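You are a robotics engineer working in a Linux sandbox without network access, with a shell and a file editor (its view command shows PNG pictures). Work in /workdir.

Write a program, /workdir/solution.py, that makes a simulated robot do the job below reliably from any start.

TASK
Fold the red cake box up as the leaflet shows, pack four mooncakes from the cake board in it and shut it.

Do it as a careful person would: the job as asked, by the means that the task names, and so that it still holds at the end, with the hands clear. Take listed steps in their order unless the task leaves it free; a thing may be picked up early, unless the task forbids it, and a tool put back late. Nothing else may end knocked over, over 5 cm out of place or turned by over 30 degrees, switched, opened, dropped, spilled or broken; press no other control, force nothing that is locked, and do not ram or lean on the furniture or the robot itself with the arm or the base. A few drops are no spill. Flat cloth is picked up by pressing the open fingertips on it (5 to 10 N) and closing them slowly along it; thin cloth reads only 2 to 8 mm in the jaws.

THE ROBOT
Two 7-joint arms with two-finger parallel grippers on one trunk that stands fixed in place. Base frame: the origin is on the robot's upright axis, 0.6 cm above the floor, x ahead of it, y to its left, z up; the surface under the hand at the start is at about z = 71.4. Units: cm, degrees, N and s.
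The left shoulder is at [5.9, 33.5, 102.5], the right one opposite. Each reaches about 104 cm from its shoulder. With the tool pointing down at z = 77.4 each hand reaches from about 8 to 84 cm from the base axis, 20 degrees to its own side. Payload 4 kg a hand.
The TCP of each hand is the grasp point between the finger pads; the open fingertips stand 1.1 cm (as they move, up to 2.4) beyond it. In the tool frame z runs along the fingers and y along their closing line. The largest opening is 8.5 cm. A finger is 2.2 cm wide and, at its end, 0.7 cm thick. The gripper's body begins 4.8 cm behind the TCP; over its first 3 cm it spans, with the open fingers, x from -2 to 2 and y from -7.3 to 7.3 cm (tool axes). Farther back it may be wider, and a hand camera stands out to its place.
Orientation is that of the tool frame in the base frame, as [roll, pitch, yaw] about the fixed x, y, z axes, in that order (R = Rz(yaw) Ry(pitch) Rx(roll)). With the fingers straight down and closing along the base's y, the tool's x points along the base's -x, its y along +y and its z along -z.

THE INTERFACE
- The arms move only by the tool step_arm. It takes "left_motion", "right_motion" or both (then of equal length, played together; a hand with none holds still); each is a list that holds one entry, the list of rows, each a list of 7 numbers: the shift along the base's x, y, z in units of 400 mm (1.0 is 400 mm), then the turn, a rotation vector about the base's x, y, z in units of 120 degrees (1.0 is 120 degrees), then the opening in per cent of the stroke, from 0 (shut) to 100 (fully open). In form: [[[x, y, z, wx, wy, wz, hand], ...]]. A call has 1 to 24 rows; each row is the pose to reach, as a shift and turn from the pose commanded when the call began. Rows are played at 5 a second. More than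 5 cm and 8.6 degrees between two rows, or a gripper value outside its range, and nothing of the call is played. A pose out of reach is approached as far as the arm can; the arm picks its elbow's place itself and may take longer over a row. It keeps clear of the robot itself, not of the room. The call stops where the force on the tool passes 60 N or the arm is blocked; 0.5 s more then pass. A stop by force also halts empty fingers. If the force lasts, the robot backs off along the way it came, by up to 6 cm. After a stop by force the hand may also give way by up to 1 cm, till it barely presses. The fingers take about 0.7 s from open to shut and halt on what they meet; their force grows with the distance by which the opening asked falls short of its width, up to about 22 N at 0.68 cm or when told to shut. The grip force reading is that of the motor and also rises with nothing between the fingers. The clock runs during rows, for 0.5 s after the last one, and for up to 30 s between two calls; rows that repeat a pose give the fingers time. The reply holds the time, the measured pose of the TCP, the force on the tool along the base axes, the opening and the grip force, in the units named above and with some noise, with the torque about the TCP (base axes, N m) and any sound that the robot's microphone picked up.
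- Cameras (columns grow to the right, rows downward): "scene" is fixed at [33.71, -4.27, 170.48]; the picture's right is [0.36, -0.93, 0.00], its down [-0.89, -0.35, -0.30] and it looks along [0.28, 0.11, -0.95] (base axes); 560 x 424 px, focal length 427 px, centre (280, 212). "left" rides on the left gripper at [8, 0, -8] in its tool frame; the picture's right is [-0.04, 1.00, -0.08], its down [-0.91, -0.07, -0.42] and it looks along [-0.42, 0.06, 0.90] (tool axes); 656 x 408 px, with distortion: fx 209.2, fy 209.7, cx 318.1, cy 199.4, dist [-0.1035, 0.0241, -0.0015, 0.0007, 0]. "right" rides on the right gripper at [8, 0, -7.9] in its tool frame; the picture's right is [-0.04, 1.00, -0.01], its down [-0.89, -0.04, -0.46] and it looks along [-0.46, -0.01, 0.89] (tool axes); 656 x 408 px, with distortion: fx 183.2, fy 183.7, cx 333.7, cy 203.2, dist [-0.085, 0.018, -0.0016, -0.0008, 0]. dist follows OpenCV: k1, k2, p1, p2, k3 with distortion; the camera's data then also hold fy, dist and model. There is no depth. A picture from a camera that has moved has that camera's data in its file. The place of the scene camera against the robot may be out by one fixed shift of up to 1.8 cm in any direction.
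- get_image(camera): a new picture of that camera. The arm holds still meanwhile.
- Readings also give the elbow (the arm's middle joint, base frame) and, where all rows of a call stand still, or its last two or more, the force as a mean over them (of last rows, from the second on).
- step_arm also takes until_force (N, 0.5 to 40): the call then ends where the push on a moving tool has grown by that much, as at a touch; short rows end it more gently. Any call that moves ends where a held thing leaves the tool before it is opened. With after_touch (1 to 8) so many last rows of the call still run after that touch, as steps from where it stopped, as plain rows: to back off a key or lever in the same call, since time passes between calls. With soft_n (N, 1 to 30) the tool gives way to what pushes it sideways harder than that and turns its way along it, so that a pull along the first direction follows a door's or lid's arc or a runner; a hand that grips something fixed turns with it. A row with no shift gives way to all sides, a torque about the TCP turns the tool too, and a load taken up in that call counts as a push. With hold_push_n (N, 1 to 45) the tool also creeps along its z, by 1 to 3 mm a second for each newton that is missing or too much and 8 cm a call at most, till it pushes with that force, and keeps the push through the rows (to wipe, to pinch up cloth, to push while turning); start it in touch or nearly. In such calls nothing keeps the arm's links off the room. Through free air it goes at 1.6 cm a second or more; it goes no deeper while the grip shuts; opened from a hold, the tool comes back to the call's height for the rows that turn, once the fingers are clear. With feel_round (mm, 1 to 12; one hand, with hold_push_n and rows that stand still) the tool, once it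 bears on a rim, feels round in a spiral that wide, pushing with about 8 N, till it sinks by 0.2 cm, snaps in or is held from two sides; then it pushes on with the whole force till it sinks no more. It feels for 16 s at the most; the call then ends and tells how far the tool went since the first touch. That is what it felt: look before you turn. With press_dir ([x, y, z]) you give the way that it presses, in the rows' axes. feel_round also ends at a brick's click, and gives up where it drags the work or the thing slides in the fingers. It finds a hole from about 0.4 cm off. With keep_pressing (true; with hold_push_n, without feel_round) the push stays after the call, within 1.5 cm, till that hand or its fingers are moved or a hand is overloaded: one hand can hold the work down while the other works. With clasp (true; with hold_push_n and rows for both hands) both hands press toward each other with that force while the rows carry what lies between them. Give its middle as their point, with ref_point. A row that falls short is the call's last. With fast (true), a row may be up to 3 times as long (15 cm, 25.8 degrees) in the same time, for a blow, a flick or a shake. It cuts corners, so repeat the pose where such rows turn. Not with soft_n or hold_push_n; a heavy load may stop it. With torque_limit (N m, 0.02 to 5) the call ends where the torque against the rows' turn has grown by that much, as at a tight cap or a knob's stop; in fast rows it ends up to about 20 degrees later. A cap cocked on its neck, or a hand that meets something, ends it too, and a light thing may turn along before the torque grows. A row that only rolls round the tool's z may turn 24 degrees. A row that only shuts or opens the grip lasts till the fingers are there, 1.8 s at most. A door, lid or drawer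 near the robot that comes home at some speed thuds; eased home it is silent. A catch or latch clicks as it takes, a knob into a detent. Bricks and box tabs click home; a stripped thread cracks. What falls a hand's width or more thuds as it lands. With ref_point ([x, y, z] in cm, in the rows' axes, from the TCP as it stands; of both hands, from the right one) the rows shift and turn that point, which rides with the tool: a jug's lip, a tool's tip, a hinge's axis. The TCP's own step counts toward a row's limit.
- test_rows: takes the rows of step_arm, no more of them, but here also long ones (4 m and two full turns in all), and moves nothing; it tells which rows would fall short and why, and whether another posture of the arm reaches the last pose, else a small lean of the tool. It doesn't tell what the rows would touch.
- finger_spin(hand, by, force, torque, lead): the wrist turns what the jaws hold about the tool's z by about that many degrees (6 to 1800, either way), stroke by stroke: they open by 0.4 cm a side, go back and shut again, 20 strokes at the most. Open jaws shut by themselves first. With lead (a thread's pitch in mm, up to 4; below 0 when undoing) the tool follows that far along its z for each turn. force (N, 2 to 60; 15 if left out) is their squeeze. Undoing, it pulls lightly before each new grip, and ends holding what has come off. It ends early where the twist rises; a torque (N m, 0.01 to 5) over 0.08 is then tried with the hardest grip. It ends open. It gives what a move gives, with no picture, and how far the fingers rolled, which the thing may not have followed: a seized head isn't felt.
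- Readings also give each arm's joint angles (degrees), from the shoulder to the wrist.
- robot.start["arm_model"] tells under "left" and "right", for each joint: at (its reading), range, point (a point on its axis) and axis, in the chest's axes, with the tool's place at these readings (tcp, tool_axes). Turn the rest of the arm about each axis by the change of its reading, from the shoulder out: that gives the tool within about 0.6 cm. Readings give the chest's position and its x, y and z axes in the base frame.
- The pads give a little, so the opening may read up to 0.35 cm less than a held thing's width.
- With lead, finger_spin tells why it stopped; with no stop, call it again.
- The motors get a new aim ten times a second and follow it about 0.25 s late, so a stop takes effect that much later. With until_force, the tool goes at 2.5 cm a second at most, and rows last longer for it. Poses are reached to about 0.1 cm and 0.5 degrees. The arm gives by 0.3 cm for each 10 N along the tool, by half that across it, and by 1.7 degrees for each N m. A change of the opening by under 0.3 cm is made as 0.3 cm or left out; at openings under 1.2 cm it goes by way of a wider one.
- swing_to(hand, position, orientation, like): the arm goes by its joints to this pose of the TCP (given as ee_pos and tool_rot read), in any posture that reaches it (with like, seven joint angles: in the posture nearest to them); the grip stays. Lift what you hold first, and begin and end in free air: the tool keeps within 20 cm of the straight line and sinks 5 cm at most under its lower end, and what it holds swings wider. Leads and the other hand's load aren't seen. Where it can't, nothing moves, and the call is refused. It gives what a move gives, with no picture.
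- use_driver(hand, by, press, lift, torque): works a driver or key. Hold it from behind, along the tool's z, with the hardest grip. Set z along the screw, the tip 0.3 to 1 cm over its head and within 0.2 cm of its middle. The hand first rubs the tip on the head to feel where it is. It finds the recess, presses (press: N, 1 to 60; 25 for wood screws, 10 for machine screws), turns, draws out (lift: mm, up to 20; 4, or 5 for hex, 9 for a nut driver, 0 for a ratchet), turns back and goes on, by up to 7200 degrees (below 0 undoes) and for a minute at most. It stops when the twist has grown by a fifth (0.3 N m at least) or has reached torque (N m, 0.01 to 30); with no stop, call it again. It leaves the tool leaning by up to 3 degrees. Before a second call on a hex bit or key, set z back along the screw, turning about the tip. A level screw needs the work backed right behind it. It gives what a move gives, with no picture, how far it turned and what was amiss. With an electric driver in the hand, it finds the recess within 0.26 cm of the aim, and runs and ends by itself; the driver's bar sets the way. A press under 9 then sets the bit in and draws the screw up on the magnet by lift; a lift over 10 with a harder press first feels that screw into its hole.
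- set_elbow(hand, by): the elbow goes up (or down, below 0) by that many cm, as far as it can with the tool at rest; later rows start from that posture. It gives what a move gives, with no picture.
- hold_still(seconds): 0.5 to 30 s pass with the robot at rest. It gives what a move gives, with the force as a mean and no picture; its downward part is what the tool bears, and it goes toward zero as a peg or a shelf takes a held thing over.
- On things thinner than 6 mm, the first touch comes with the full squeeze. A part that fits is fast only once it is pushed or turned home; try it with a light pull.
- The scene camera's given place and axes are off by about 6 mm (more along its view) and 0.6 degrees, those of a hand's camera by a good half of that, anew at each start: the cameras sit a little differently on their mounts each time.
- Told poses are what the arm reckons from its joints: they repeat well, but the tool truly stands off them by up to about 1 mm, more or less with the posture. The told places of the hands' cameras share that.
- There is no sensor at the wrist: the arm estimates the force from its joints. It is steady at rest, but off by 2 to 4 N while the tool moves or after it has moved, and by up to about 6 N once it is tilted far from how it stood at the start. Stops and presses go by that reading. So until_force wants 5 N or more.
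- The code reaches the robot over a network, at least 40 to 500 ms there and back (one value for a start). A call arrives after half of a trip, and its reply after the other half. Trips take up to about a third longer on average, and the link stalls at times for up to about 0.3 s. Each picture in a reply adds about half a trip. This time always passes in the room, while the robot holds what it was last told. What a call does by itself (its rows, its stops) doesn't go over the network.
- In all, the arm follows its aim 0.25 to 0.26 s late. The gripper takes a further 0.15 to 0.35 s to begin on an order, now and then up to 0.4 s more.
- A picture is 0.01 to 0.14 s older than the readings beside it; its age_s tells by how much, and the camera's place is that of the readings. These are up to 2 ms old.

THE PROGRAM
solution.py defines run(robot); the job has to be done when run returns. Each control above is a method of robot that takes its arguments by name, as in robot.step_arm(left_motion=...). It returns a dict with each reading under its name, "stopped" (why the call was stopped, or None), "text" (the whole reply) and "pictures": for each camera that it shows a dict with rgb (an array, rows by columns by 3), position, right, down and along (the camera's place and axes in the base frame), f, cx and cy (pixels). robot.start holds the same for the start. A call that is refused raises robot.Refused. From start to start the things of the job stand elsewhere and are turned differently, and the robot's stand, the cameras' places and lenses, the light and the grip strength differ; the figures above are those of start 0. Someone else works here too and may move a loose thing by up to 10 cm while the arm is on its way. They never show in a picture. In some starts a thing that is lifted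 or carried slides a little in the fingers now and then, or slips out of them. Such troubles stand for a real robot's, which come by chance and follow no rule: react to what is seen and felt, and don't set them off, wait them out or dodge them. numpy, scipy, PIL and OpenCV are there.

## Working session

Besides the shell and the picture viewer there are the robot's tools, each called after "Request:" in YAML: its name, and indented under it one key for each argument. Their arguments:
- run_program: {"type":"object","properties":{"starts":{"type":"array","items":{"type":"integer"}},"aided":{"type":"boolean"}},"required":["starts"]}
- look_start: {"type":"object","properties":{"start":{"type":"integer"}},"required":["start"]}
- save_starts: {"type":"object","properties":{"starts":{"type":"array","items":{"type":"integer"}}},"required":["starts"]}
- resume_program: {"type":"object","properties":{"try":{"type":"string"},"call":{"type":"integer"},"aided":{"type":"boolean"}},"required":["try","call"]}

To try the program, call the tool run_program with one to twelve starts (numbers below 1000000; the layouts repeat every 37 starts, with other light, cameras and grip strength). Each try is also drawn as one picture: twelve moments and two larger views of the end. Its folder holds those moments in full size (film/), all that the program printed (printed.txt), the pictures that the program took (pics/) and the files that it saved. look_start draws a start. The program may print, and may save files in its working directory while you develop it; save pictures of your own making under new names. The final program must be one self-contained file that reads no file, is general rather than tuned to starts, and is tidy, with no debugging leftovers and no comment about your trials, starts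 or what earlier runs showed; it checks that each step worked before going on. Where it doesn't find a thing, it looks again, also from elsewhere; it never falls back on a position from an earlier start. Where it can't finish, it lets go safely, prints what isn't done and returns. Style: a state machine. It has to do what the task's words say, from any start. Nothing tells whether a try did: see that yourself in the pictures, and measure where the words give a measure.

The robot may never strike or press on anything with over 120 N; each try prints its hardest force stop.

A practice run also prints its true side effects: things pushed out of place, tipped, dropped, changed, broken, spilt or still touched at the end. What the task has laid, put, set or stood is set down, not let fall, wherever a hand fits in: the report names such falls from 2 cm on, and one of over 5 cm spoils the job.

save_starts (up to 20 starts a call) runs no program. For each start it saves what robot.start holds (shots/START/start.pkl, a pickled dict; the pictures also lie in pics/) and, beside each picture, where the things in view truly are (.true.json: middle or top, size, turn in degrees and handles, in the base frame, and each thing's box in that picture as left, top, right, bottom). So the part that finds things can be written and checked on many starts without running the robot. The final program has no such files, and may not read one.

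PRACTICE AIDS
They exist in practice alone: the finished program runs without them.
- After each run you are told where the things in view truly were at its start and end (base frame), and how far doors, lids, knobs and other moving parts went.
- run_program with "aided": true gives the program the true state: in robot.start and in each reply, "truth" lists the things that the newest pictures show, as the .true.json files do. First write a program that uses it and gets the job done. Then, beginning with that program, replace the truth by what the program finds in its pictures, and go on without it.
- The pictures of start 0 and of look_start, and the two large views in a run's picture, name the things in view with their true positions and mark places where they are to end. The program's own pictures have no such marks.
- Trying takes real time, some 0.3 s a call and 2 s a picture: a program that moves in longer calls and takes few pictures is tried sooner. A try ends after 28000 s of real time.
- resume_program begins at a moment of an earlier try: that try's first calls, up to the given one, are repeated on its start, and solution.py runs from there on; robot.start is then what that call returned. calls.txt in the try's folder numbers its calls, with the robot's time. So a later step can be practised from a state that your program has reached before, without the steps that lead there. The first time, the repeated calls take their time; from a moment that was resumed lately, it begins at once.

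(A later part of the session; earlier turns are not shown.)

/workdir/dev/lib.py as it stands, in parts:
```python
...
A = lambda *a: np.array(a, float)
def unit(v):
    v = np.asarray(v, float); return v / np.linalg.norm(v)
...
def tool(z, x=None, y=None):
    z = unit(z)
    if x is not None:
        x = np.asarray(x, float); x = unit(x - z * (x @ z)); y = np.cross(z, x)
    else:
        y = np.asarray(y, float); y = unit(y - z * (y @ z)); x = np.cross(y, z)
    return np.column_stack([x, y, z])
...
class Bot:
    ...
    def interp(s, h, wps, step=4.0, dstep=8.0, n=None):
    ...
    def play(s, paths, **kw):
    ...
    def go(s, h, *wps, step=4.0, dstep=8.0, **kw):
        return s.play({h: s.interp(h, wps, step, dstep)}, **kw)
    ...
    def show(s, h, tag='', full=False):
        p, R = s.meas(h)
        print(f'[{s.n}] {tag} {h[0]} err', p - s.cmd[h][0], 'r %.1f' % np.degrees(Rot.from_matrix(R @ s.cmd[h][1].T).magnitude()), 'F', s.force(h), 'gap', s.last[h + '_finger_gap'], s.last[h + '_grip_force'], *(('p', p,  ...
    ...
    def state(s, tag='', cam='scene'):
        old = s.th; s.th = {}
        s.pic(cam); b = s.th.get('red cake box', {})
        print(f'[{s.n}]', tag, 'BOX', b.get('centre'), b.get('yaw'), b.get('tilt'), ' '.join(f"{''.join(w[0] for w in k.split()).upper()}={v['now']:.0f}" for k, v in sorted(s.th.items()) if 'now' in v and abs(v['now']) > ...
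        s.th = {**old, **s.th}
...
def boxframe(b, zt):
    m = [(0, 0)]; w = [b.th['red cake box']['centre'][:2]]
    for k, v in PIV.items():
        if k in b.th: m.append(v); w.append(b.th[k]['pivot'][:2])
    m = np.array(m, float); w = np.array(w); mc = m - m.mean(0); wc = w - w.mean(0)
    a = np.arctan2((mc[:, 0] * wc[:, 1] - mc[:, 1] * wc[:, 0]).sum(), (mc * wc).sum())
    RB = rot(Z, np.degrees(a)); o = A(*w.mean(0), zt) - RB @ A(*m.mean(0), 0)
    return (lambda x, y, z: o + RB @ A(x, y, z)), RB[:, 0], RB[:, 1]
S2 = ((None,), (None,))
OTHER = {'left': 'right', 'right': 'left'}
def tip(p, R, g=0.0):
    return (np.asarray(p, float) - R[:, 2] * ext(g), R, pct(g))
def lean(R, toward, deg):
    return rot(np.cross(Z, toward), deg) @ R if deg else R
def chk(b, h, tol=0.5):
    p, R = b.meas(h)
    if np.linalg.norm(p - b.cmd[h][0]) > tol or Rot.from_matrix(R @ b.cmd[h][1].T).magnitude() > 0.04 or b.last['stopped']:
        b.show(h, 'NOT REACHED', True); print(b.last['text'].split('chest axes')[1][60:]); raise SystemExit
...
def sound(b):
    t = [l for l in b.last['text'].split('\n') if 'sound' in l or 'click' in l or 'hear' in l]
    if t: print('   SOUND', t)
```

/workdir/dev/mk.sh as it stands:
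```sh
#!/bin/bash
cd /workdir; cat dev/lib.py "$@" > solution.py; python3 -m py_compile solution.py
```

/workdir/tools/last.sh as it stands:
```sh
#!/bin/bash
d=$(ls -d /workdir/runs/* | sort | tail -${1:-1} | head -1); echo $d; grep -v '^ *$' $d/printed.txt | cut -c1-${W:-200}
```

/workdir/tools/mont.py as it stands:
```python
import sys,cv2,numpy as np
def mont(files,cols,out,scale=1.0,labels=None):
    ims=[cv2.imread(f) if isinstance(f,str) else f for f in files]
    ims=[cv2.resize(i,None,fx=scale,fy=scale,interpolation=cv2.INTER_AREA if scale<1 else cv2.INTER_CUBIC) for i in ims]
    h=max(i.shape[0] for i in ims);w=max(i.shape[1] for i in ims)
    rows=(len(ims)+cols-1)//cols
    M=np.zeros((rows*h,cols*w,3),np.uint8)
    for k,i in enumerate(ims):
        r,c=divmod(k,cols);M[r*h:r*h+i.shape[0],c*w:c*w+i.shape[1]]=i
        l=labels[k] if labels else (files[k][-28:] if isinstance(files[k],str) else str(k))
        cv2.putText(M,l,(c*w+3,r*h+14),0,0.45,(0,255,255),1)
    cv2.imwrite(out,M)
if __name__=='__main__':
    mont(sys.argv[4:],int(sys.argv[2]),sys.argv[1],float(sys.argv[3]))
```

```bash
cd /workdir && tools/last.sh
```

```text
/workdir/runs/015_start33
[3] hold r err [0.1  0.15 1.6 ] r 0.8 F [-5.6 -3.7 27.5] gap 0.0 70.5
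[5] table l err [-0.   -0.08  0.22] r 0.2 F [-3.4 -2.8  5.8] gap 0.0 76.2 p [48.03 19.35 73.93] q [ 13  45  -7 107  10  29  62] el [35.02, 26.9, 132.4]
[6] pre l err [0.01 0.95 0.04] r 1.4 F [-0.6 14.9  3.9] gap 0.0 85.5
[7] 20 l err [ 0.01  0.92 -0.22] r 1.3 F [ 1.1 13.6 -1.4] gap 0.0 85.7
[8]  BOX [48.7, 5.6, 71.7] -88.0 0 LS=12
[9] 35 l err [ 0.02  0.94 -0.08] r 1.3 F [ 0.2 13.2  0.9] gap 0.0 85.5
[10]  BOX [48.7, 5.6, 71.7] -88.0 0 LS=24
[11] 50 l err [0.02 0.9  0.14] r 1.3 F [-2.1 13.7  5.9] gap 0.0 85.2
[12]  BOX [48.7, 5.6, 71.7] -88.0 0 LS=39
[14] rest BOX [48.8, 5.7, 71.7] -88.0 0 LS=16
[15] 85 l err [0.03 0.12 0.09] r 0.3 F [-2.7  3.9  3.1] gap 0.0 85.2
[16]  BOX [48.8, 5.7, 71.7] -88.0 0 LS=84
[17] 100 l err [0.06 0.05 0.12] r 0.2 F [-1.   3.3  5.3] gap 0.0 85.6
[18] pushed BOX [48.8, 5.7, 71.7] -88.0 0 LS=100
[20] released BOX [48.8, 5.7, 71.7] -88.0 0 LS=61
[21] 110 l err [0.04 0.21 0.15] r 0.2 F [-1.7  3.6  3.5] gap 0.0 85.3
[22] pushed BOX [48.8, 5.7, 71.7] -88.0 0 LS=108
[24] released BOX [48.8, 5.7, 71.7] -88.0 0 LS=61
[25] 120 l err [0.02 0.09 0.16] r 0.1 F [-0.6  1.8  4.9] gap 0.0 85.7
[26] pushed BOX [48.8, 5.7, 71.7] -88.0 0 LS=120
[28] released BOX [48.8, 5.7, 71.7] -88.0 0 LS=62
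[29] 130 l err [0.02 0.11 0.16] r 0.3 F [-1.4  2.9  4.3] gap 0.0 85.7
[30] pushed BOX [48.8, 5.8, 71.7] -88.0 0 LS=130
[32] released BOX [48.8, 5.8, 71.7] -88.0 0 LS=69
[33] 140 l err [-0.04  0.22  0.24] r 0.5 F [-4.5  7.   7.3] gap 0.0 84.9
[34] pushed BOX [48.8, 5.8, 71.7] -88.0 0 LBE=-8 LFE=-8 LS=138
[36] released BOX [48.8, 5.8, 71.7] -88.0 0 LBE=-1 LFE=-1 LS=75
[39]  BOX [48.5, 5.7, 71.7] -88.0 0 LBE=-1 LFE=-1 LS=75
[42] hold l err [ 0.13 -0.09  1.64] r 0.7 F [-7.1  6.  34.9] gap 0.0 75.7
[44] table r err [0.02 0.   0.18] r 0.2 F [ 0.2 -1.2  3.8] gap 0.0 70.5 p [48.99 -8.08 73.89] q [ 16  51 -24  96  30  39  37] el [37.7, -24.79, 128.91]
[45] pre r err [ 0.06 -1.14  0.05] r 1.2 F [  0.2 -14.6   3.8] gap 0.0 85.9
[46] 20 r err [ 0.06 -1.11 -0.28] r 1.4 F [  1.  -14.4  -2.5] gap 0.0 85.8
[47]  BOX [48.8, 5.7, 71.7] -88.0 0 LBE=-1 LFE=-1 LS=75 RS=10
[48] 35 r err [ 0.06 -1.14 -0.19] r 1.5 F [  1.8 -13.4  -0.5] gap 0.0 85.6
[49]  BOX [48.8, 5.7, 71.7] -88.0 0 LBE=-1 LFE=-1 LS=75 RS=23
[50] 50 r err [ 0.07 -1.1   0.07] r 1.3 F [  0.2 -16.3   4.5] gap 0.0 85.3
[51]  BOX [48.8, 5.7, 71.7] -88.0 0 LBE=-1 LFE=-1 LS=75 RS=38
[53] rest BOX [48.8, 5.7, 71.7] -88.0 0 LBE=-1 LFE=-1 LS=75 RS=15
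[54] 85 r err [-0.09 -0.29  0.08] r 0.3 F [-3.1 -4.1  1.2] gap 0.0 85.4
[55]  BOX [48.8, 5.7, 71.7] -88.0 0 LBE=-1 LFE=-1 LS=75 RS=82
[56] 120 r err [-0.1  -0.09  0.19] r 0.2 F [-2.  -3.2  3.4] gap 0.0 85.7
[57] pushed BOX [48.8, 5.7, 71.7] -88.0 0 LBE=-1 LFE=-1 LS=75 RS=120
[59] released BOX [48.8, 5.7, 71.7] -88.0 0 LBE=-1 LFE=-1 LS=75 RS=62
[60] 125 r err [-0.1  -0.09  0.11] r 0.3 F [-2.7 -2.4  2.2] gap 0.0 85.3
[61] pushed BOX [48.8, 5.7, 71.7] -88.0 0 LBE=-1 LFE=-1 LS=75 RS=126
[63] released BOX [48.8, 5.7, 71.7] -88.0 0 LBE=-1 LFE=-1 LS=75 RS=67
[64] 130 r err [-0.01 -0.14  0.17] r 0.1 F [-0.9 -2.5  2.8] gap 0.0 85.5
[65] pushed BOX [48.8, 5.7, 71.7] -88.0 0 LBE=-1 LFE=-1 LS=75 RS=130
[67] released BOX [48.8, 5.6, 71.7] -88.0 0 LBE=-1 LFE=-1 LS=75 RS=71
[68] 135 r err [-0.01 -0.21  0.16] r 0.2 F [-2.4 -3.3  2.4] gap 0.0 85.3
[69] pushed BOX [48.8, 5.6, 71.7] -88.0 0 LBE=-1 LFE=-1 LS=75 RBE=-1 RFE=-2 RS=135
[71] released BOX [48.8, 5.6, 71.7] -88.0 0 LBE=-1 LFE=-1 LS=75 RBE=-1 RFE=-1 RS=75
  call 74 stopped: stopped in row 2 (right hand): the force on the tool passed its limit at 82 N (the readings are from after the stop); the commanded pose is now the measured one
[74] NOT REACHED r err [0. 0. 0.] r 0.0 F [-0.2  1.6  0.6] gap 0.0 69.9 p [38.6  -4.77 77.19] q [  3  50 -49 114  55  34  97] el [37.79, -32.3, 130.0]
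stops so far: 1, the hardest at 82 N
stopped in row 2 (right hand): the force on the tool passed its limit at 82 N (the readings are from after the stop); the commanded pose is now the measured one
```

```bash
cd /workdir && sed -n 66,76p runs/015_start33/calls.txt | cut -c1-100; cat > dev/e10.py <<'EOF'
def wait(b, s):
    b.last = b.r.hold_still(seconds=s); b.n += 1
def main(robot):
    b = Bot(robot)
    zt = 71.46
    sg, wk, hd = 1, 'right', 'left'
    b.state(); b.state(cam=wk)
    W, ex, ey = boxframe(b, zt)
    H, U = W(sg * 7.65, 0, 0), sg * ex
    Rw = tool(-Z, x=-U)
    def P(u, z, t=0):
        R = lean(Rw, U, t); return tip(H + u * U + z * Z - 1.1 * R[:, 0], R)
    def arc(th):
        t = np.radians(th); r = np.interp(th, [0, 60, 90], [3.1, 3.5, 3.5])
        return P(r * np.cos(t), r * np.sin(t), np.interp(th, [50, 95], [0, 20]))
    wait(b, 20); b.state('later', cam=wk)
    for o, t in ((135, 0), (135, 0), (135, 5), (135, 25), (145, 0), (155, 0)):
        b.go(wk, *[arc(t) for t in np.linspace(90, o, 5)], (None,), step=0.6); b.show(wk, o); b.state('pushed', cam=wk)
        if t: wait(b, t); b.show(wk, 'held')
        b.go(wk, arc(100), P(2.0, 3.3, 20), (None,), step=0.8); b.state('released', cam=wk)
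    b.go(wk, P(7, 9))
    W, ex, ey = boxframe(b, zt)
    for sy in (-1, 1):
        Hh = W(sg * 7.65, sy * 7.83, 0)
        R = lean(tool(-Z, x=-ey), U, 20)
        def E(th, z=0.9, out=0):
            t = np.radians(th); er = sy * ey * np.cos(t) - U * np.sin(t); en = -sy * ey * np.sin(t) - U * np.cos(t)
            return tip(Hh + 3.2 * er - 1.25 * en + z * Z + out * U, R)
        b.go(wk, E(0, 7, 3)); chk(b, wk); b.go(wk, E(0, 0.9, 1.5), step=1); chk(b, wk)
        for th in (20, 45, 70, 95, 115, 135):
            b.go(wk, E(th - 12), E(th), (None,), step=0.7); b.show(wk, th); b.state(cam=wk)
        b.go(wk, E(110), E(90), E(70), E(50), E(50, 7)); b.state('rel', cam=wk)
EOF
dev/mk.sh dev/e10.py
```

```text
66 87.5 s step_arm
67 87.7 s get_image
68 91.0 s step_arm
69 91.2 s get_image
70 93.3 s step_arm
71 93.5 s get_image
72 95.7 s step_arm
73 98.7 s step_arm
74 99.9 s step_arm
```

Request:
resume_program:
  try: "015_start33"
  call: 71
  aided: true

```text
start 33: the program ran to its end; ended at 222 s after 63 calls; force stops 0; side effects: cake box is still touched; picture: runs/016_start33/film.png
truly, at the start (base frame, cm): red cake box middle [48.4, 5.7, 71.7], turned -88.0 degrees; mooncake middle [49.7, -16.3, 74.1], turned 116.0 degrees; red cake box inside top [48.5, 5.7, 71.8], turned -88.0 degrees; mooncake middle [58.5, -15.6, 74.1], turned -158.0 degrees; mooncake middle [49.7, -29.2, 74.1], turned 38.0 degrees; mooncake middle [56.2, -25.2, 74.1], turned -35.0 degrees; red cake box left side middle [48.1, 15.5, 71.7], turned to 0.0 degrees (shut 90.0, open 0.0); red cake box left front ear middle [37.6, 15.2, 71.7], turned to -0.0 degrees (shut 90.0, open 0.0); red cake box front wall middle [38.0, 5.4, 71.7], turned to -0.0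 degrees (shut 90.0, open 0.0); cake board middle [53.7, -22.5, 72.1], turned 101.0 degrees; red cake box wall top middle [35.6, 5.3, 71.7], turned to -0.0 degrees (shut 90.0, open 0.0); red cake box inner wall middle [33.1, 5.3, 71.7], turned to 0.0 degrees (shut 90.0, open 0.0); red cake box left back ear middle [58.4, 15.7, 71.7], turned to 0.0 degrees (shut 90.0, open 0.0); red cake box back wall middle [58.7, 6.0, 71.7], turned to -0.0 degrees (shut 90.0, open 0.0); red cake box right side middle [48.6, -4.1, 71.7], turned to 0.0 degrees (shut 90.0, open 0.0); red cake box right front ear middle [38.1, -4.4, 71.7], turned to -0.0 degrees (shut 90.0, open 0.0)
truly, at the end (base frame, cm): red cake box middle [48.4, 5.5, 71.7], turned -88.0 degrees; mooncake middle [49.7, -16.3, 74.1], turned 116.0 degrees; red cake box inside top [48.6, 5.6, 71.8], turned -88.0 degrees; mooncake middle [58.5, -15.6, 74.1], turned -158.0 degrees; mooncake middle [49.7, -29.2, 74.1], turned 38.0 degrees; mooncake middle [56.2, -25.2, 74.1], turned -35.0 degrees; red cake box right back ear middle [58.1, 0.0, 74.0], turned to 49.6 degrees (shut 90.0, open 0.0); red cake box left side middle [48.1, 13.8, 73.8], turned to 74.9 degrees (shut 90.0, open 0.0); red cake box right side middle [48.7, -2.3, 73.8], turned to 85.1 degrees (shut 90.0, open 0.0); red cake box back wall middle [58.8, 6.0, 71.7], turned to 0.0 degrees (shut 90.0, open 0.0); red cake box front wall middle [38.1, 5.1, 71.7], turned to 0.0 degrees (shut 90.0, open 0.0); red cake box right front ear middle [39.5, -0.3, 74.0], turned to 60.3 degrees (shut 90.0, open 0.0); red cake box left back ear middle [58.3, 14.2, 73.7], turned to -1.0 degrees (shut 90.0, open 0.0); red cake box left front ear middle [37.6, 13.4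, 73.7], turned to -1.0 degrees (shut 90.0, open 0.0); red cake box right lid wing middle [69.2, -2.5, 71.7], turned to 0.0 degrees (shut 90.0, open 0.0); red cake box wall top middle [35.6, 5.0, 71.7], turned to -0.0 degrees (shut 90.0, open 0.0)
truly, parts that move: red cake box left side turns from 90 (shut) to 0 (open) degrees: 0 at the start, 0 to 138.4 on the way, 74.9 at the end; red cake box left front ear turns from 90 (shut) to 0 (open) degrees: -0 at the start, -7.9 to -0 on the way, -1 at the end; red cake box front wall turns from 90 (shut) to 0 (open) degrees: -0 at the start, -0 to -0 on the way, 0 at the end; red cake box wall top turns from 90 (shut) to 0 (open) degrees: -0 at the start, -0 to -0 on the way, -0 at the end; red cake box inner wall turns from 90 (shut) to 0 (open) degrees: 0 at the start, 0 to 0 on the way, -0 at the end; red cake box left back ear turns from 90 (shut) to 0 (open) degrees: 0 at the start, -7.8 to 0.1 on the way, -1 at the end; red cake box back wall turns from 90 (shut) to 0 (open) degrees: -0 at the start, -0 to -0 on the way, 0 at the end; red cake box right side turns from 90 (shut) to 0 (open) degrees: 0 at the start, 0 to 147.5 on the way, 85.1 at the end
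```

```bash
cd /workdir && tools/last.sh
```

```text
/workdir/runs/016_start33
[1]  BOX [48.8, 5.6, 71.7] -88.0 0 LBE=-1 LFE=-1 LS=75 RBE=-1 RFE=-1 RS=75
[2]  BOX [48.8, 5.6, 71.7] -88.0 0 LBE=-1 LFE=-1 LS=75 RBE=-1 RFE=-1 RS=75
[4] later BOX [48.9, 5.6, 71.7] -88.0 0 LBE=-1 LFE=-1 LS=75 RBE=-1 RFE=-1 RS=75
[5] 135 r err [ 0.03 -0.28  0.11] r 0.2 F [-1.  -3.2  3.4] gap 0.0 85.7
[6] pushed BOX [48.9, 5.6, 71.7] -88.0 0 LBE=-1 LFE=-1 LS=75 RBE=-2 RFE=-2 RS=136
[8] released BOX [48.9, 5.5, 71.7] -88.0 0 LBE=-1 LFE=-1 LS=75 RBE=-1 RFE=-1 RS=77
[9] 135 r err [ 0.03 -0.26  0.12] r 0.3 F [-1.4 -3.9  4. ] gap 0.0 85.2
[10] pushed BOX [48.9, 5.5, 71.7] -88.0 0 LBE=-1 LFE=-1 LS=75 RBE=-2 RFE=-2 RS=135
[12] released BOX [48.9, 5.5, 71.7] -88.0 0 LBE=-1 LFE=-1 LS=75 RBE=-1 RFE=-1 RS=78
[13] 135 r err [ 0.06 -0.27  0.1 ] r 0.2 F [ 0.2 -3.6  4.3] gap 0.0 85.3
[14] pushed BOX [48.9, 5.5, 71.7] -88.0 0 LBE=-1 LFE=-1 LS=75 RBE=-3 RFE=-3 RS=136
[15] held r err [ 0.07 -0.26  0.1 ] r 0.3 F [ 0.3 -3.5  4.2] gap 0.0 85.7
[17] released BOX [48.9, 5.5, 71.7] -88.0 0 LBE=-1 LFE=-1 LS=75 RBE=-1 RFE=-1 RS=81
[18] 135 r err [ 0.02 -0.26  0.1 ] r 0.2 F [-0.1 -4.4  3.3] gap 0.0 85.7
[19] pushed BOX [48.9, 5.5, 71.7] -88.0 0 LBE=-1 LFE=-1 LS=75 RBE=-3 RFE=-3 RS=136
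[20] held r err [ 0.03 -0.24  0.1 ] r 0.2 F [ 0.1 -4.3  3.2] gap 0.0 85.4
[22] released BOX [48.9, 5.5, 71.7] -88.0 0 LBE=-1 LFE=-1 LS=75 RBE=-1 RFE=-1 RS=81
[23] 145 r err [ 0.04 -0.41  0.31] r 0.5 F [-2.5 -7.2  7.8] gap 0.0 85.4
[24] pushed BOX [48.9, 5.5, 71.7] -88.0 0 LBE=-1 LFE=-1 LS=75 RBE=-15 RFE=-15 RS=142
[26] released BOX [48.9, 5.5, 71.7] -88.0 0 LBE=-1 LFE=-1 LS=75 RBE=-2 RFE=-2 RS=82
[27] 155 r err [ 0.07 -0.5   0.58] r 0.4 F [ -4.7 -10.8  14.5] gap 0.0 85.6
[28] pushed BOX [48.9, 5.5, 71.7] -88.0 0 LBE=-1 LFE=-1 LS=75 RBE=-29 RFE=-29 RS=148
[30] released BOX [48.9, 5.5, 71.7] -88.0 0 LBE=-1 LFE=-1 LS=75 RBE=-13 RFE=-13 RS=85
[34] 20 r err [ 0.09 -0.11 -0.04] r 0.4 F [-1.3  0.2 -1.5] gap 0.0 69.7
[35]  BOX [48.9, 5.5, 71.7] -89.0 0 LBE=-1 LFE=-1 LS=75 RBE=-13 RFE=20 RS=86
[36] 45 r err [ 0.01 -0.05 -0.08] r 0.4 F [-2.6 -0.1 -0.8] gap 0.0 70.1
[37]  BOX [48.9, 5.5, 71.7] -89.0 0 LBE=-1 LFE=-1 LS=75 RBE=-13 RFE=44 RS=89
[38] 70 r err [-0.04 -0.04 -0.08] r 0.3 F [-2.9  0.  -0.6] gap 0.0 69.3
[39]  BOX [48.9, 5.5, 71.7] -89.0 0 LBE=-1 LFE=-1 LS=75 RBE=-13 RFE=70 RS=88
[40] 95 r err [-0.06 -0.02 -0.03] r 0.4 F [-4.2  0.9 -0.3] gap 0.0 69.9
[41]  BOX [49.0, 5.5, 71.7] -89.0 0 LBE=-1 LFE=-1 LS=75 RBE=-13 RFE=101 RS=90
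[42] 115 r err [-0.46 -0.11 -0.05] r 0.7 F [-12.1  -1.2   1.2] gap 0.0 70.3
[43]  BOX [49.3, 5.5, 71.7] -87.0 0 LBE=-1 LFE=-1 LS=75 RBE=-13 RFE=108 RS=92
[44] 135 r err [-0.6  -0.13 -0.01] r 0.7 F [-15.3  -2.1   4.1] gap 0.0 70.3
[45]  BOX [49.8, 5.6, 71.7] -84.0 0 LBE=-1 LFE=-1 LS=75 RBE=-13 RFE=110 RS=92
[47] rel BOX [49.6, 5.6, 71.7] -84.0 0 LBE=-1 LFE=-1 LS=75 RBE=-13 RFE=60 RS=85
[50] 20 r err [ 0.07 -0.1  -0.04] r 0.4 F [-1.6 -0.1 -0.9] gap 0.0 69.3
[51]  BOX [49.6, 5.6, 71.7] -84.0 0 LBE=-1 LFE=-1 LS=75 RBE=4 RFE=60 RS=85
[52] 45 r err [ 0.15 -0.13 -0.04] r 0.5 F [-1.  -2.4 -0.1] gap 0.0 70.2
[53]  BOX [49.6, 5.6, 71.7] -84.0 0 LBE=-1 LFE=-1 LS=75 RBE=46 RFE=60 RS=92
[54] 70 r err [ 0.18 -0.19 -0.07] r 0.5 F [ 2.1 -1.4 -1.3] gap 0.0 85.2
[55]  BOX [49.6, 5.6, 71.7] -84.0 0 LBE=-1 LFE=-1 LS=75 RBE=85 RFE=60 RS=92
[56] 95 r err [ 0.83 -0.76 -0.07] r 0.9 F [10.4 -6.6 -1.5] gap 0.0 85.7
[57]  BOX [48.9, 5.7, 71.7] -85.0 0 LBE=-1 LFE=-1 LS=75 RBE=85 RFE=60 RS=92
[58] 115 r err [ 1.33 -0.95 -0.07] r 1.2 F [16.  -5.9 -0.9] gap 0.0 85.7
[59]  BOX [48.4, 5.7, 71.7] -86.0 0 LBE=-1 LFE=-1 LS=75 RBE=86 RFE=60 RS=92
[60] 135 r err [ 1.6  -1.12 -0.05] r 1.4 F [22.1 -6.9  1. ] gap 0.0 85.4
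[61]  BOX [47.8, 5.6, 71.7] -88.0 0 LBE=-1 LFE=-1 LS=75 RBE=88 RFE=60 RS=92
[63] rel BOX [48.4, 5.5, 71.7] -88.0 0 LBE=-1 LFE=-1 LS=75 RBE=50 RFE=60 RS=85
```

```bash
cd /workdir && cat >> dev/lib.py <<'EOF'
def wait(b, s):
    b.last = b.r.hold_still(seconds=s); b.n += 1; sound(b)
def frame(b, zt):
    b.state()
    return boxframe(b, zt)
def hold(b, hd, p, R, up=3):
    q, S, g = b.cmd[hd]
    if q[2] < p[2] + 3: b.go(hd, (q + (1.6 + up) * Z,), step=1)
    b.go(hd, tip(p + up * Z, R)); chk(b, hd)
    b.go(hd, tip(p + 1 * Z, R), tip(p - 1.3 * Z, R), step=0.6)
EOF
cat > dev/e11.py <<'EOF'
zt = 71.46
def side(b, sg):
    wk = 'left' if sg < 0 else 'right'; hd = OTHER[wk]
    W, ex, ey = boxframe(b, zt)
    H, U = W(sg * 7.65, 0, 0), sg * ex
    Rw = tool(-Z, x=-U)
    Rh = lean(tool(-Z, x=-ey), -U, 25)
    def P(u, z, t=0):
        R = lean(Rw, U, t); return tip(H + u * U + z * Z - 1.1 * R[:, 0], R)
    def arc(th):
        t = np.radians(th); r = np.interp(th, [0, 60, 90], [3.1, 3.5, 3.5])
        return P(r * np.cos(t), r * np.sin(t), np.interp(th, [50, 95], [0, 20]))
    b.play({wk: b.interp(wk, [P(7, 9)], n=14), hd: b.interp(hd, [tip(W(0, 0, 9), Rh)], n=14)}); chk(b, wk); chk(b, hd)
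    hold(b, hd, W(0, 0, 0), Rh)
    b.go(wk, P(5, 1)); chk(b, wk); b.go(wk, P(5, -0.2), step=0.5)
    b.go(wk, P(5, 0.0), arc(0), (None,), *[arc(t) for t in range(5, 51, 5)], *S2, step=0.5)
    b.go(wk, P(5.5, 1.8), P(5.5, 0.2), step=0.7); b.state('rest', cam=wk)
    b.go(wk, P(4.0, 0.3), *[arc(t) for t in range(15, 136, 10)], step=0.7); wait(b, 5)
    b.go(wk, arc(110), arc(85), arc(65), P(7, 9), step=1.5); b.state('released', cam=wk)
def ears(b, sg):
    wk = 'left' if sg < 0 else 'right'; hd = OTHER[wk]
    for sy in (-1, 1):
        W, ex, ey = boxframe(b, zt); U = sg * ex
        hold(b, hd, W(-2 * sg, -4 * sy, 0), lean(tool(-Z, x=-ey), -U, 25))
        Hh = W(sg * 7.65, sy * 7.83, 0)
        R = tool(-Z, x=-ey)
        def E(th, z=1.2, out=0):
            t = np.radians(th); er = sy * ey * np.cos(t) - U * np.sin(t); en = -sy * ey * np.sin(t) - U * np.cos(t)
            return tip(Hh + 3.9 * er - 1.3 * en + z * Z + out * U, R)
        b.go(wk, E(0, 7, 3)); chk(b, wk); b.go(wk, E(0, 1.2, 2), step=1); chk(b, wk)
        b.go(wk, *[E(t) for t in range(0, 91, 10)]); b.show(wk, 90); b.state(cam=wk)
        top = 130 if sg > 0 else 140
        b.go(wk, *[E(t) for t in range(100, top + 1, 10)]); b.show(wk, top); b.state(cam=wk); wait(b, 4)
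        b.go(wk, E(110), E(90), E(70), E(60), E(60, 7)); b.state('rel', cam=wk)
    b.go(wk, tip(W(sg * 14, 0, 9), R))
def main(robot):
    b = Bot(robot)
    side(b, -1)
    b.go('right', (b.cmd['right'][0] + 10 * Z,))
    side(b, 1)
    ears(b, 1)
    W, ex, ey = boxframe(b, zt)
    b.go('left', (b.cmd['left'][0] + 10 * Z,), tip(W(-14, 0, 9), tool(-Z, x=-ey)))
    b.go('right', tip(W(2, 4, 9), lean(tool(-Z, x=-ey), ex, 25)))
    ears(b, -1)
EOF
dev/mk.sh dev/e11.py
```

```text
(no output)
```

Request:
run_program:
  starts: [33]
  aided: true

```text
start 33: the program ran to its end; ended at 153 s after 76 calls; force stops 0; side effects: cake box is still touched; picture: runs/017_start33/film.png
truly, at the start (base frame, cm): red cake box middle [48.4, 5.7, 71.7], turned -88.0 degrees; mooncake middle [49.7, -16.3, 74.1], turned 116.0 degrees; red cake box inside top [48.5, 5.7, 71.8], turned -88.0 degrees; mooncake middle [58.5, -15.6, 74.1], turned -158.0 degrees; mooncake middle [49.7, -29.2, 74.1], turned 38.0 degrees; mooncake middle [56.2, -25.2, 74.1], turned -35.0 degrees; red cake box left side middle [48.1, 15.5, 71.7], turned to 0.0 degrees (shut 90.0, open 0.0); red cake box left front ear middle [37.6, 15.2, 71.7], turned to -0.0 degrees (shut 90.0, open 0.0); red cake box front wall middle [38.0, 5.4, 71.7], turned to -0.0 degrees (shut 90.0, open 0.0); cake board middle [53.7, -22.5, 72.1], turned 101.0 degrees; red cake box wall top middle [35.6, 5.3, 71.7], turned to -0.0 degrees (shut 90.0, open 0.0); red cake box inner wall middle [33.1, 5.3, 71.7], turned to 0.0 degrees (shut 90.0, open 0.0); red cake box left back ear middle [58.4, 15.7, 71.7], turned to 0.0 degrees (shut 90.0, open 0.0); red cake box back wall middle [58.7, 6.0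, 71.7], turned to -0.0 degrees (shut 90.0, open 0.0); red cake box right side middle [48.6, -4.1, 71.7], turned to 0.0 degrees (shut 90.0, open 0.0); red cake box right front ear middle [38.1, -4.4, 71.7], turned to -0.0 degrees (shut 90.0, open 0.0)
truly, at the end (base frame, cm): red cake box middle [48.7, 5.8, 71.7], turned -88.0 degrees; red cake box inside top [48.9, 5.9, 71.8], turned -88.0 degrees; mooncake middle [58.5, -15.6, 74.1], turned -158.0 degrees; mooncake middle [56.2, -25.2, 74.1], turned -35.0 degrees; red cake box right front ear middle [40.3, -0.4, 74.6], turned to 72.6 degrees (shut 90.0, open 0.0); red cake box right side middle [49.0, -2.5, 73.7], turned to 70.5 degrees (shut 90.0, open 0.0); red cake box front wall middle [38.4, 5.5, 71.7], turned to 0.0 degrees (shut 90.0, open 0.0); red cake box left front ear middle [40.2, 11.2, 74.4], turned to 79.1 degrees (shut 90.0, open 0.0); red cake box wall top middle [35.9, 5.4, 71.7], turned to -0.0 degrees (shut 90.0, open 0.0); red cake box left side middle [48.5, 14.0, 73.8], turned to 75.2 degrees (shut 90.0, open 0.0); red cake box inner wall middle [33.5, 5.4, 71.7], turned to -0.0 degrees (shut 90.0, open 0.0); red cake box right back ear middle [57.4, 0.0, 74.5], turned to 74.5 degrees (shut 90.0, open 0.0); red cake box left back ear middle [56.8, 12.0, 74.4], turned to 79.3 degrees (shut 90.0, open 0.0); red cake box back wall middle [59.1, 6.2, 71.7], turned to 0.0 degrees (shut 90.0, open 0.0); red cake box left lid wing middle [68.9, 15.3, 71.7], turned to 0.0 degrees (shut 90.0, open 0.0); red cake box lid middle [68.9, 6.5, 71.7], turned to -0.0 degrees (shut 90.0, open 0.0)
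truly, parts that move: red cake box left side turns from 90 (shut) to 0 (open) degrees: 0 at the start, 0 to 135.3 on the way, 75.2 at the end; red cake box left front ear turns from 90 (shut) to 0 (open) degrees: -0 at the start, -1.9 to 137.5 on the way, 79.1 at the end; red cake box front wall turns from 90 (shut) to 0 (open) degrees: -0 at the start, -0 to -0 on the way, 0 at the end; red cake box wall top turns from 90 (shut) to 0 (open) degrees: -0 at the start, -0 to -0 on the way, -0 at the end; red cake box inner wall turns from 90 (shut) to 0 (open) degrees: 0 at the start, 0 to 0 on the way, -0 at the end; red cake box left back ear turns from 90 (shut) to 0 (open) degrees: 0 at the start, -1.9 to 137.4 on the way, 79.3 at the end; red cake box back wall turns from 90 (shut) to 0 (open) degrees: -0 at the start, -0 to -0 on the way, 0 at the end; red cake box right side turns from 90 (shut) to 0 (open) degrees: 0 at the start, 0 to 135.4 on the way, 70.5 at the end
```

```bash
cd /workdir && tools/last.sh
```

```text
/workdir/runs/017_start33
[8] rest BOX [48.7, 5.7, 71.7] -88.0 0 LS=16
[12] released BOX [48.7, 5.7, 71.7] -88.0 0 LBE=-1 LFE=-1 LS=78
[21] rest BOX [48.7, 5.7, 71.7] -88.0 0 LBE=-1 LFE=-1 LS=78 RS=15
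[25] released BOX [48.7, 5.7, 71.7] -88.0 0 LBE=-1 LFE=-1 LS=78 RBE=-1 RFE=-1 RS=79
[31] 90 r err [-0.1  -0.01  0.01] r 0.4 F [-2.7  0.4  0.7] gap 0.0 70.3
[32]  BOX [48.7, 5.5, 71.7] -88.0 0 LBE=-1 LFE=-1 LS=70 RBE=-1 RFE=89 RS=87
[33] 130 r err [-0.09 -0.02  0.07] r 0.4 F [-1.7  1.5  0.8] gap 0.0 69.8
[34]  BOX [48.8, 5.5, 71.7] -88.0 0 LBE=-1 LFE=-1 LS=70 RBE=-1 RFE=127 RS=81
[37] rel BOX [48.8, 5.5, 71.7] -88.0 0 LBE=-1 LFE=-1 LS=70 RBE=-1 RFE=73 RS=78
[43] 90 r err [-0.03 -0.02  0.04] r 0.2 F [ 0.5 -0.3 -1.1] gap 0.0 70.3
[44]  BOX [48.7, 5.5, 71.7] -88.0 0 LFE=-1 LS=70 RBE=89 RFE=73 RS=86
[45] 130 r err [-0.06 -0.05  0.05] r 0.2 F [-0.1  0.8  0. ] gap 0.0 69.9
[46]  BOX [48.7, 5.5, 71.7] -88.0 0 LBE=-1 LFE=-1 LS=70 RBE=129 RFE=73 RS=80
[49] rel BOX [48.7, 5.5, 71.7] -88.0 0 LFE=-1 LS=70 RBE=74 RFE=73 RS=78
[57] 90 l err [ 0.05 -0.07 -0.05] r 0.2 F [-4.2 -1.8  0.6] gap 0.0 76.0
[58]  BOX [48.7, 5.8, 71.7] -88.0 0 LBE=-1 LFE=89 LS=86 RBE=74 RFE=73 RS=71
[59] 140 l err [ 0.03  0.01 -0.05] r 0.1 F [-0.5 -3.   1.6] gap 0.0 75.9
[60]  BOX [48.8, 5.8, 71.7] -88.0 0 LBE=-1 LFE=137 LS=79 RBE=74 RFE=73 RS=71
[63] rel BOX [48.8, 5.8, 71.7] -88.0 0 LBE=-1 LFE=79 LS=77 RBE=74 RFE=73 RS=70
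[69] 90 l err [-0.08 -0.03  0.03] r 0.2 F [-1.5  1.5  2.8] gap 0.0 75.9
[70]  BOX [48.7, 5.8, 71.7] -88.0 0 LBE=88 LFE=79 LS=86 RBE=74 RFE=73 RS=70
[71] 140 l err [ 0.01 -0.04  0.04] r 0.3 F [-1.5 -0.1  1.7] gap 0.0 76.1
[72]  BOX [48.7, 5.8, 71.7] -88.0 0 LBE=137 LFE=79 LS=77 RBE=74 RFE=73 RS=70
[75] rel BOX [48.7, 5.8, 71.7] -88.0 0 LBE=79 LFE=79 LS=75 RBE=74 RFE=73 RS=70
```

```bash
cd /workdir && ls runs/017_start33/film runs/017_start33/pics | head -70 | tr '\n' ' '; python3 tools/mont.py v/a.png 3 0.9 $(ls runs/017_start33/pics/*.png | tail -9)
```

```text
runs/017_start33/film: 00_0s.png 01_14s.png 02_26s.png 03_40s.png 04_57s.png 05_68s.png 06_82s.png 07_94s.png 08_107s.png 09_121s.png 10_137s.png 11_153s.png  runs/017_start33/pics: 000_left.json 000_left.png 000_right.json 000_right.png 000_scene.json 000_scene.png 010_left.json 010_left.png 016_left.json 016_left.png 028_right.json 028_right.png 033_right.json 033_right.png 042_right.json 042_right.png 045_right.json 045_right.png 049_right.json 049_right.png 058_right.json 058_right.png 060_right.json 060_right.png 064_right.json 064_right.png 075_left.json 075_left.png 078_left.json 078_left.png 082_left.json 082_left.png 090_left.json 090_left.png 092_left.json 092_left.png 096_left.json 096_left.png 
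```

View /workdir/v/a.png

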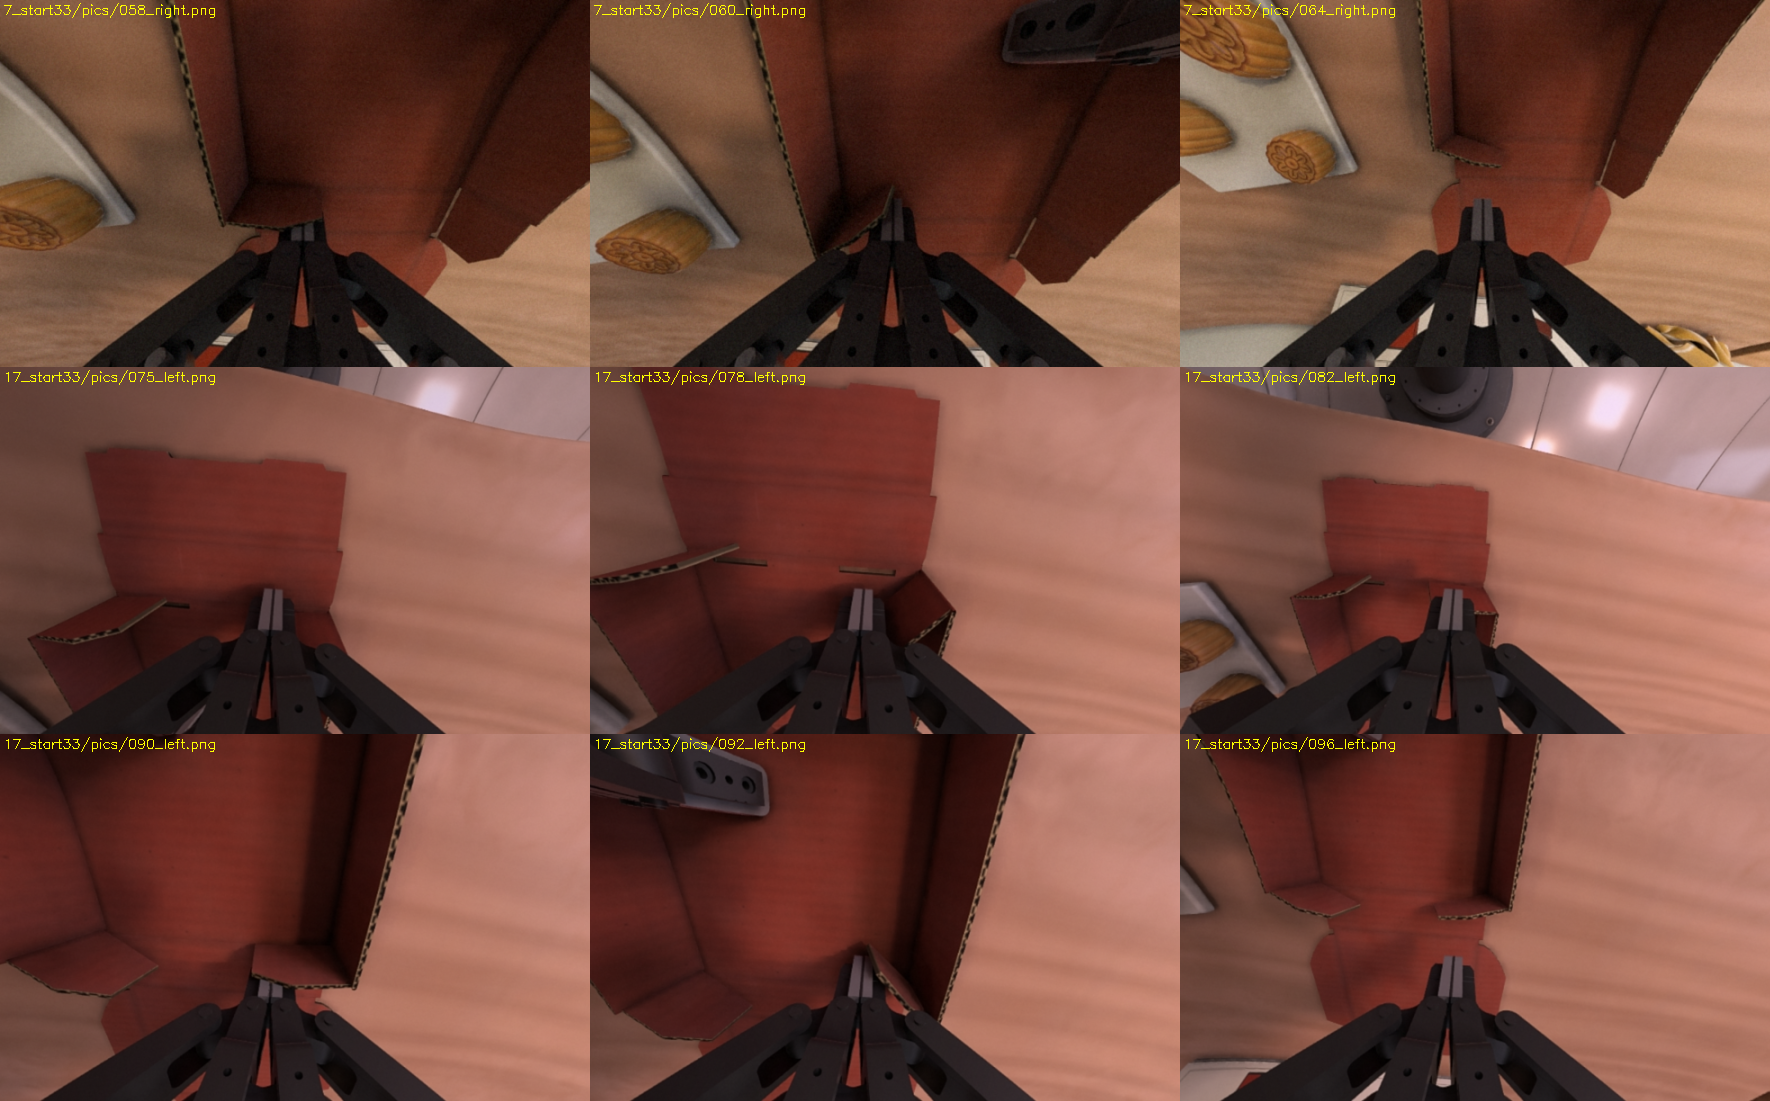

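```bash
cd /workdir && cat > dev/e12.py <<'EOF'
zt = 71.46
def e(a): return A(np.cos(np.radians(a)), np.sin(np.radians(a)))
def main(robot):
    b = Bot(robot); wk, hd = 'left', 'right'
    W, ex, ey = frame(b, zt)
    Rw = tool(-Z, x=-ey)
    b.go(wk, tip(W(-14, 0, 9), Rw))
    b.go(hd, (b.cmd[hd][0] + 9 * Z,))
    hold(b, hd, W(1, 3.5, 0), lean(tool(-Z, x=-ex), unit(ex + ey), 25), 8); b.show(hd, 'hold', True)
    W, ex, ey = frame(b, zt)
    H, U = W(0, -8.15, 0), -ey
    def P(u, z, t=0):
        R = lean(Rw, U, t); return tip(H + u * U + z * Z + 1.1 * R[:, 0], R)
    def arc1(th): return P(*(A(5.01, 0) + np.interp(th, [0, 60], [2.7, 3.1]) * e(th)))
    b.go(wk, tip(W(-14, -18, 9), Rw), P(9.7, 9), P(9.7, 1)); chk(b, wk); b.go(wk, P(9.7, -0.2), step=0.5); b.show(wk, 'table', True)
    b.go(wk, P(9.7, 0.0), arc1(0), (None,), *[arc1(t) for t in range(5, 51, 5)], *S2, step=0.5); b.show(wk, 'lift'); b.state('lift', cam=wk)
    b.go(wk, P(10, 1.8), P(10, 0.2), step=0.7); b.state('rest', cam=wk)
    def curl(a): return P(*(A(0, 0.1) + 4.32 * e(a) + .69 * e(2 * a) + 2.7 * e(3 * a + 12)), min(20, a * 1.5))
    b.go(wk, P(8.5, 0.3), *[curl(a) for a in np.arange(0, 13, 2)], step=0.7); b.show(wk, 'curl'); b.state('curl', cam=wk)
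    b.go(wk, *[curl(a) for a in np.arange(14, 31, 2)], step=0.7); b.show(wk, 'curl'); b.state('curl', cam=wk); wait(b, 3)
    b.go(wk, curl(20), P(9, 3, 10), P(8, 0.6, 10), step=1); b.state('rest', cam=wk)
    b.go(wk, P(6, 0.7, 15), step=0.7); b.state('in', cam=wk)
    b.go(wk, P(4.7, 0.8, 18), step=0.7); b.show(wk); b.state('in', cam=wk)
    for ths in ((18, 24, 30), (40, 50, 60), (70, 80, 90)):
        b.go(wk, *[P(*(3.4 * e(t)), np.interp(t, [15, 30, 55, 85], [20, 30, 25, 0])) for t in ths], step=0.7); b.show(wk, ths[-1]); b.state(cam=wk)
    wait(b, 3)
    b.go(wk, P(4, 3), P(6, 5), P(6, 11)); b.state('rest', cam=wk)
EOF
dev/mk.sh dev/e12.py
```

```text
(no output)
```

Request:
resume_program:
  try: "017_start33"
  call: 76
  aided: true

```text
start 33: the program ran to its end; ended at 159 s after 4 calls; force stops 0; side effects: none; picture: runs/018_start33/film.png
truly, at the start (base frame, cm): red cake box middle [48.4, 5.7, 71.7], turned -88.0 degrees; mooncake middle [49.7, -16.3, 74.1], turned 116.0 degrees; red cake box inside top [48.5, 5.7, 71.8], turned -88.0 degrees; mooncake middle [58.5, -15.6, 74.1], turned -158.0 degrees; mooncake middle [49.7, -29.2, 74.1], turned 38.0 degrees; mooncake middle [56.2, -25.2, 74.1], turned -35.0 degrees; red cake box left side middle [48.1, 15.5, 71.7], turned to 0.0 degrees (shut 90.0, open 0.0); red cake box left front ear middle [37.6, 15.2, 71.7], turned to -0.0 degrees (shut 90.0, open 0.0); red cake box front wall middle [38.0, 5.4, 71.7], turned to -0.0 degrees (shut 90.0, open 0.0); cake board middle [53.7, -22.5, 72.1], turned 101.0 degrees; red cake box wall top middle [35.6, 5.3, 71.7], turned to -0.0 degrees (shut 90.0, open 0.0); red cake box inner wall middle [33.1, 5.3, 71.7], turned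 to 0.0 degrees (shut 90.0, open 0.0); red cake box left back ear middle [58.4, 15.7, 71.7], turned to 0.0 degrees (shut 90.0, open 0.0); red cake box back wall middle [58.7, 6.0, 71.7], turned to -0.0 degrees (shut 90.0, open 0.0); red cake box right side middle [48.6, -4.1, 71.7], turned to 0.0 degrees (shut 90.0, open 0.0); red cake box right front ear middle [38.1, -4.4, 71.7], turned to -0.0 degrees (shut 90.0, open 0.0)
truly, at the end (base frame, cm): red cake box middle [48.6, 5.6, 71.7], turned -88.0 degrees; mooncake middle [49.7, -16.3, 74.1], turned 116.0 degrees; red cake box inside top [48.8, 5.6, 71.8], turned -88.0 degrees; mooncake middle [58.5, -15.6, 74.1], turned -158.0 degrees; mooncake middle [49.7, -29.2, 74.1], turned 38.0 degrees; mooncake middle [56.2, -25.2, 74.1], turned -35.0 degrees; red cake box right back ear middle [57.2, -0.3, 74.5], turned to 74.5 degrees (shut 90.0, open 0.0); red cake box right side middle [48.8, -2.7, 73.7], turned to 70.5 degrees (shut 90.0, open 0.0); red cake box left back ear middle [56.7, 11.8, 74.4], turned to 79.3 degrees (shut 90.0, open 0.0); red cake box back wall middle [58.9, 5.9, 71.7], turned to -0.0 degrees (shut 90.0, open 0.0); red cake box left side middle [48.3, 13.8, 73.8], turned to 75.2 degrees (shut 90.0, open 0.0); red cake box right front ear middle [40.1, -0.6, 74.6], turned to 72.5 degrees (shut 90.0, open 0.0); red cake box left front ear middle [40.1, 11.0, 74.4], turned to 79.1 degrees (shut 90.0, open 0.0); red cake box front wall middle [38.3, 5.3, 71.7], turned to 0.0 degrees (shut 90.0, open 0.0); red cake box lid middle [68.7, 6.3, 71.7], turned to 0.0 degrees (shut 90.0, open 0.0); red cake box wall top middle [35.8, 5.2, 71.7], turned to -0.0 degrees (shut 90.0, open 0.0)
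truly, parts that move: red cake box left side turns from 90 (shut) to 0 (open) degrees: 0 at the start, 0 to 135.3 on the way, 75.2 at the end; red cake box left front ear turns from 90 (shut) to 0 (open) degrees: -0 at the start, -1.9 to 137.5 on the way, 79.1 at the end; red cake box front wall turns from 90 (shut) to 0 (open) degrees: -0 at the start, -0 to -0 on the way, 0 at the end; red cake box wall top turns from 90 (shut) to 0 (open) degrees: -0 at the start, -0 to -0 on the way, -0 at the end; red cake box inner wall turns from 90 (shut) to 0 (open) degrees: 0 at the start, 0 to 0 on the way, -0 at the end; red cake box left back ear turns from 90 (shut) to 0 (open) degrees: 0 at the start, -1.9 to 137.4 on the way, 79.3 at the end; red cake box back wall turns from 90 (shut) to 0 (open) degrees: -0 at the start, -0 to -0 on the way, -0 at the end; red cake box right side turns from 90 (shut) to 0 (open) degrees: 0 at the start, 0 to 135.4 on the way, 70.5 at the end
```

```bash
cd /workdir && tools/last.sh
```

```text
/workdir/runs/018_start33
[1]  BOX [48.7, 5.8, 71.7] -88.0 0 LBE=79 LFE=79 LS=75 RBE=74 RFE=73 RS=70
[4] NOT REACHED r err [-0.16 -0.16 -1.6 ] r 1.2 F [-1.7  2.1 -0.8] gap 0.0 70.4 p [52.87  4.08 80.08] q [ 11  65 -38  60  10  69  56] el [43.5, -26.31, 120.29]
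```

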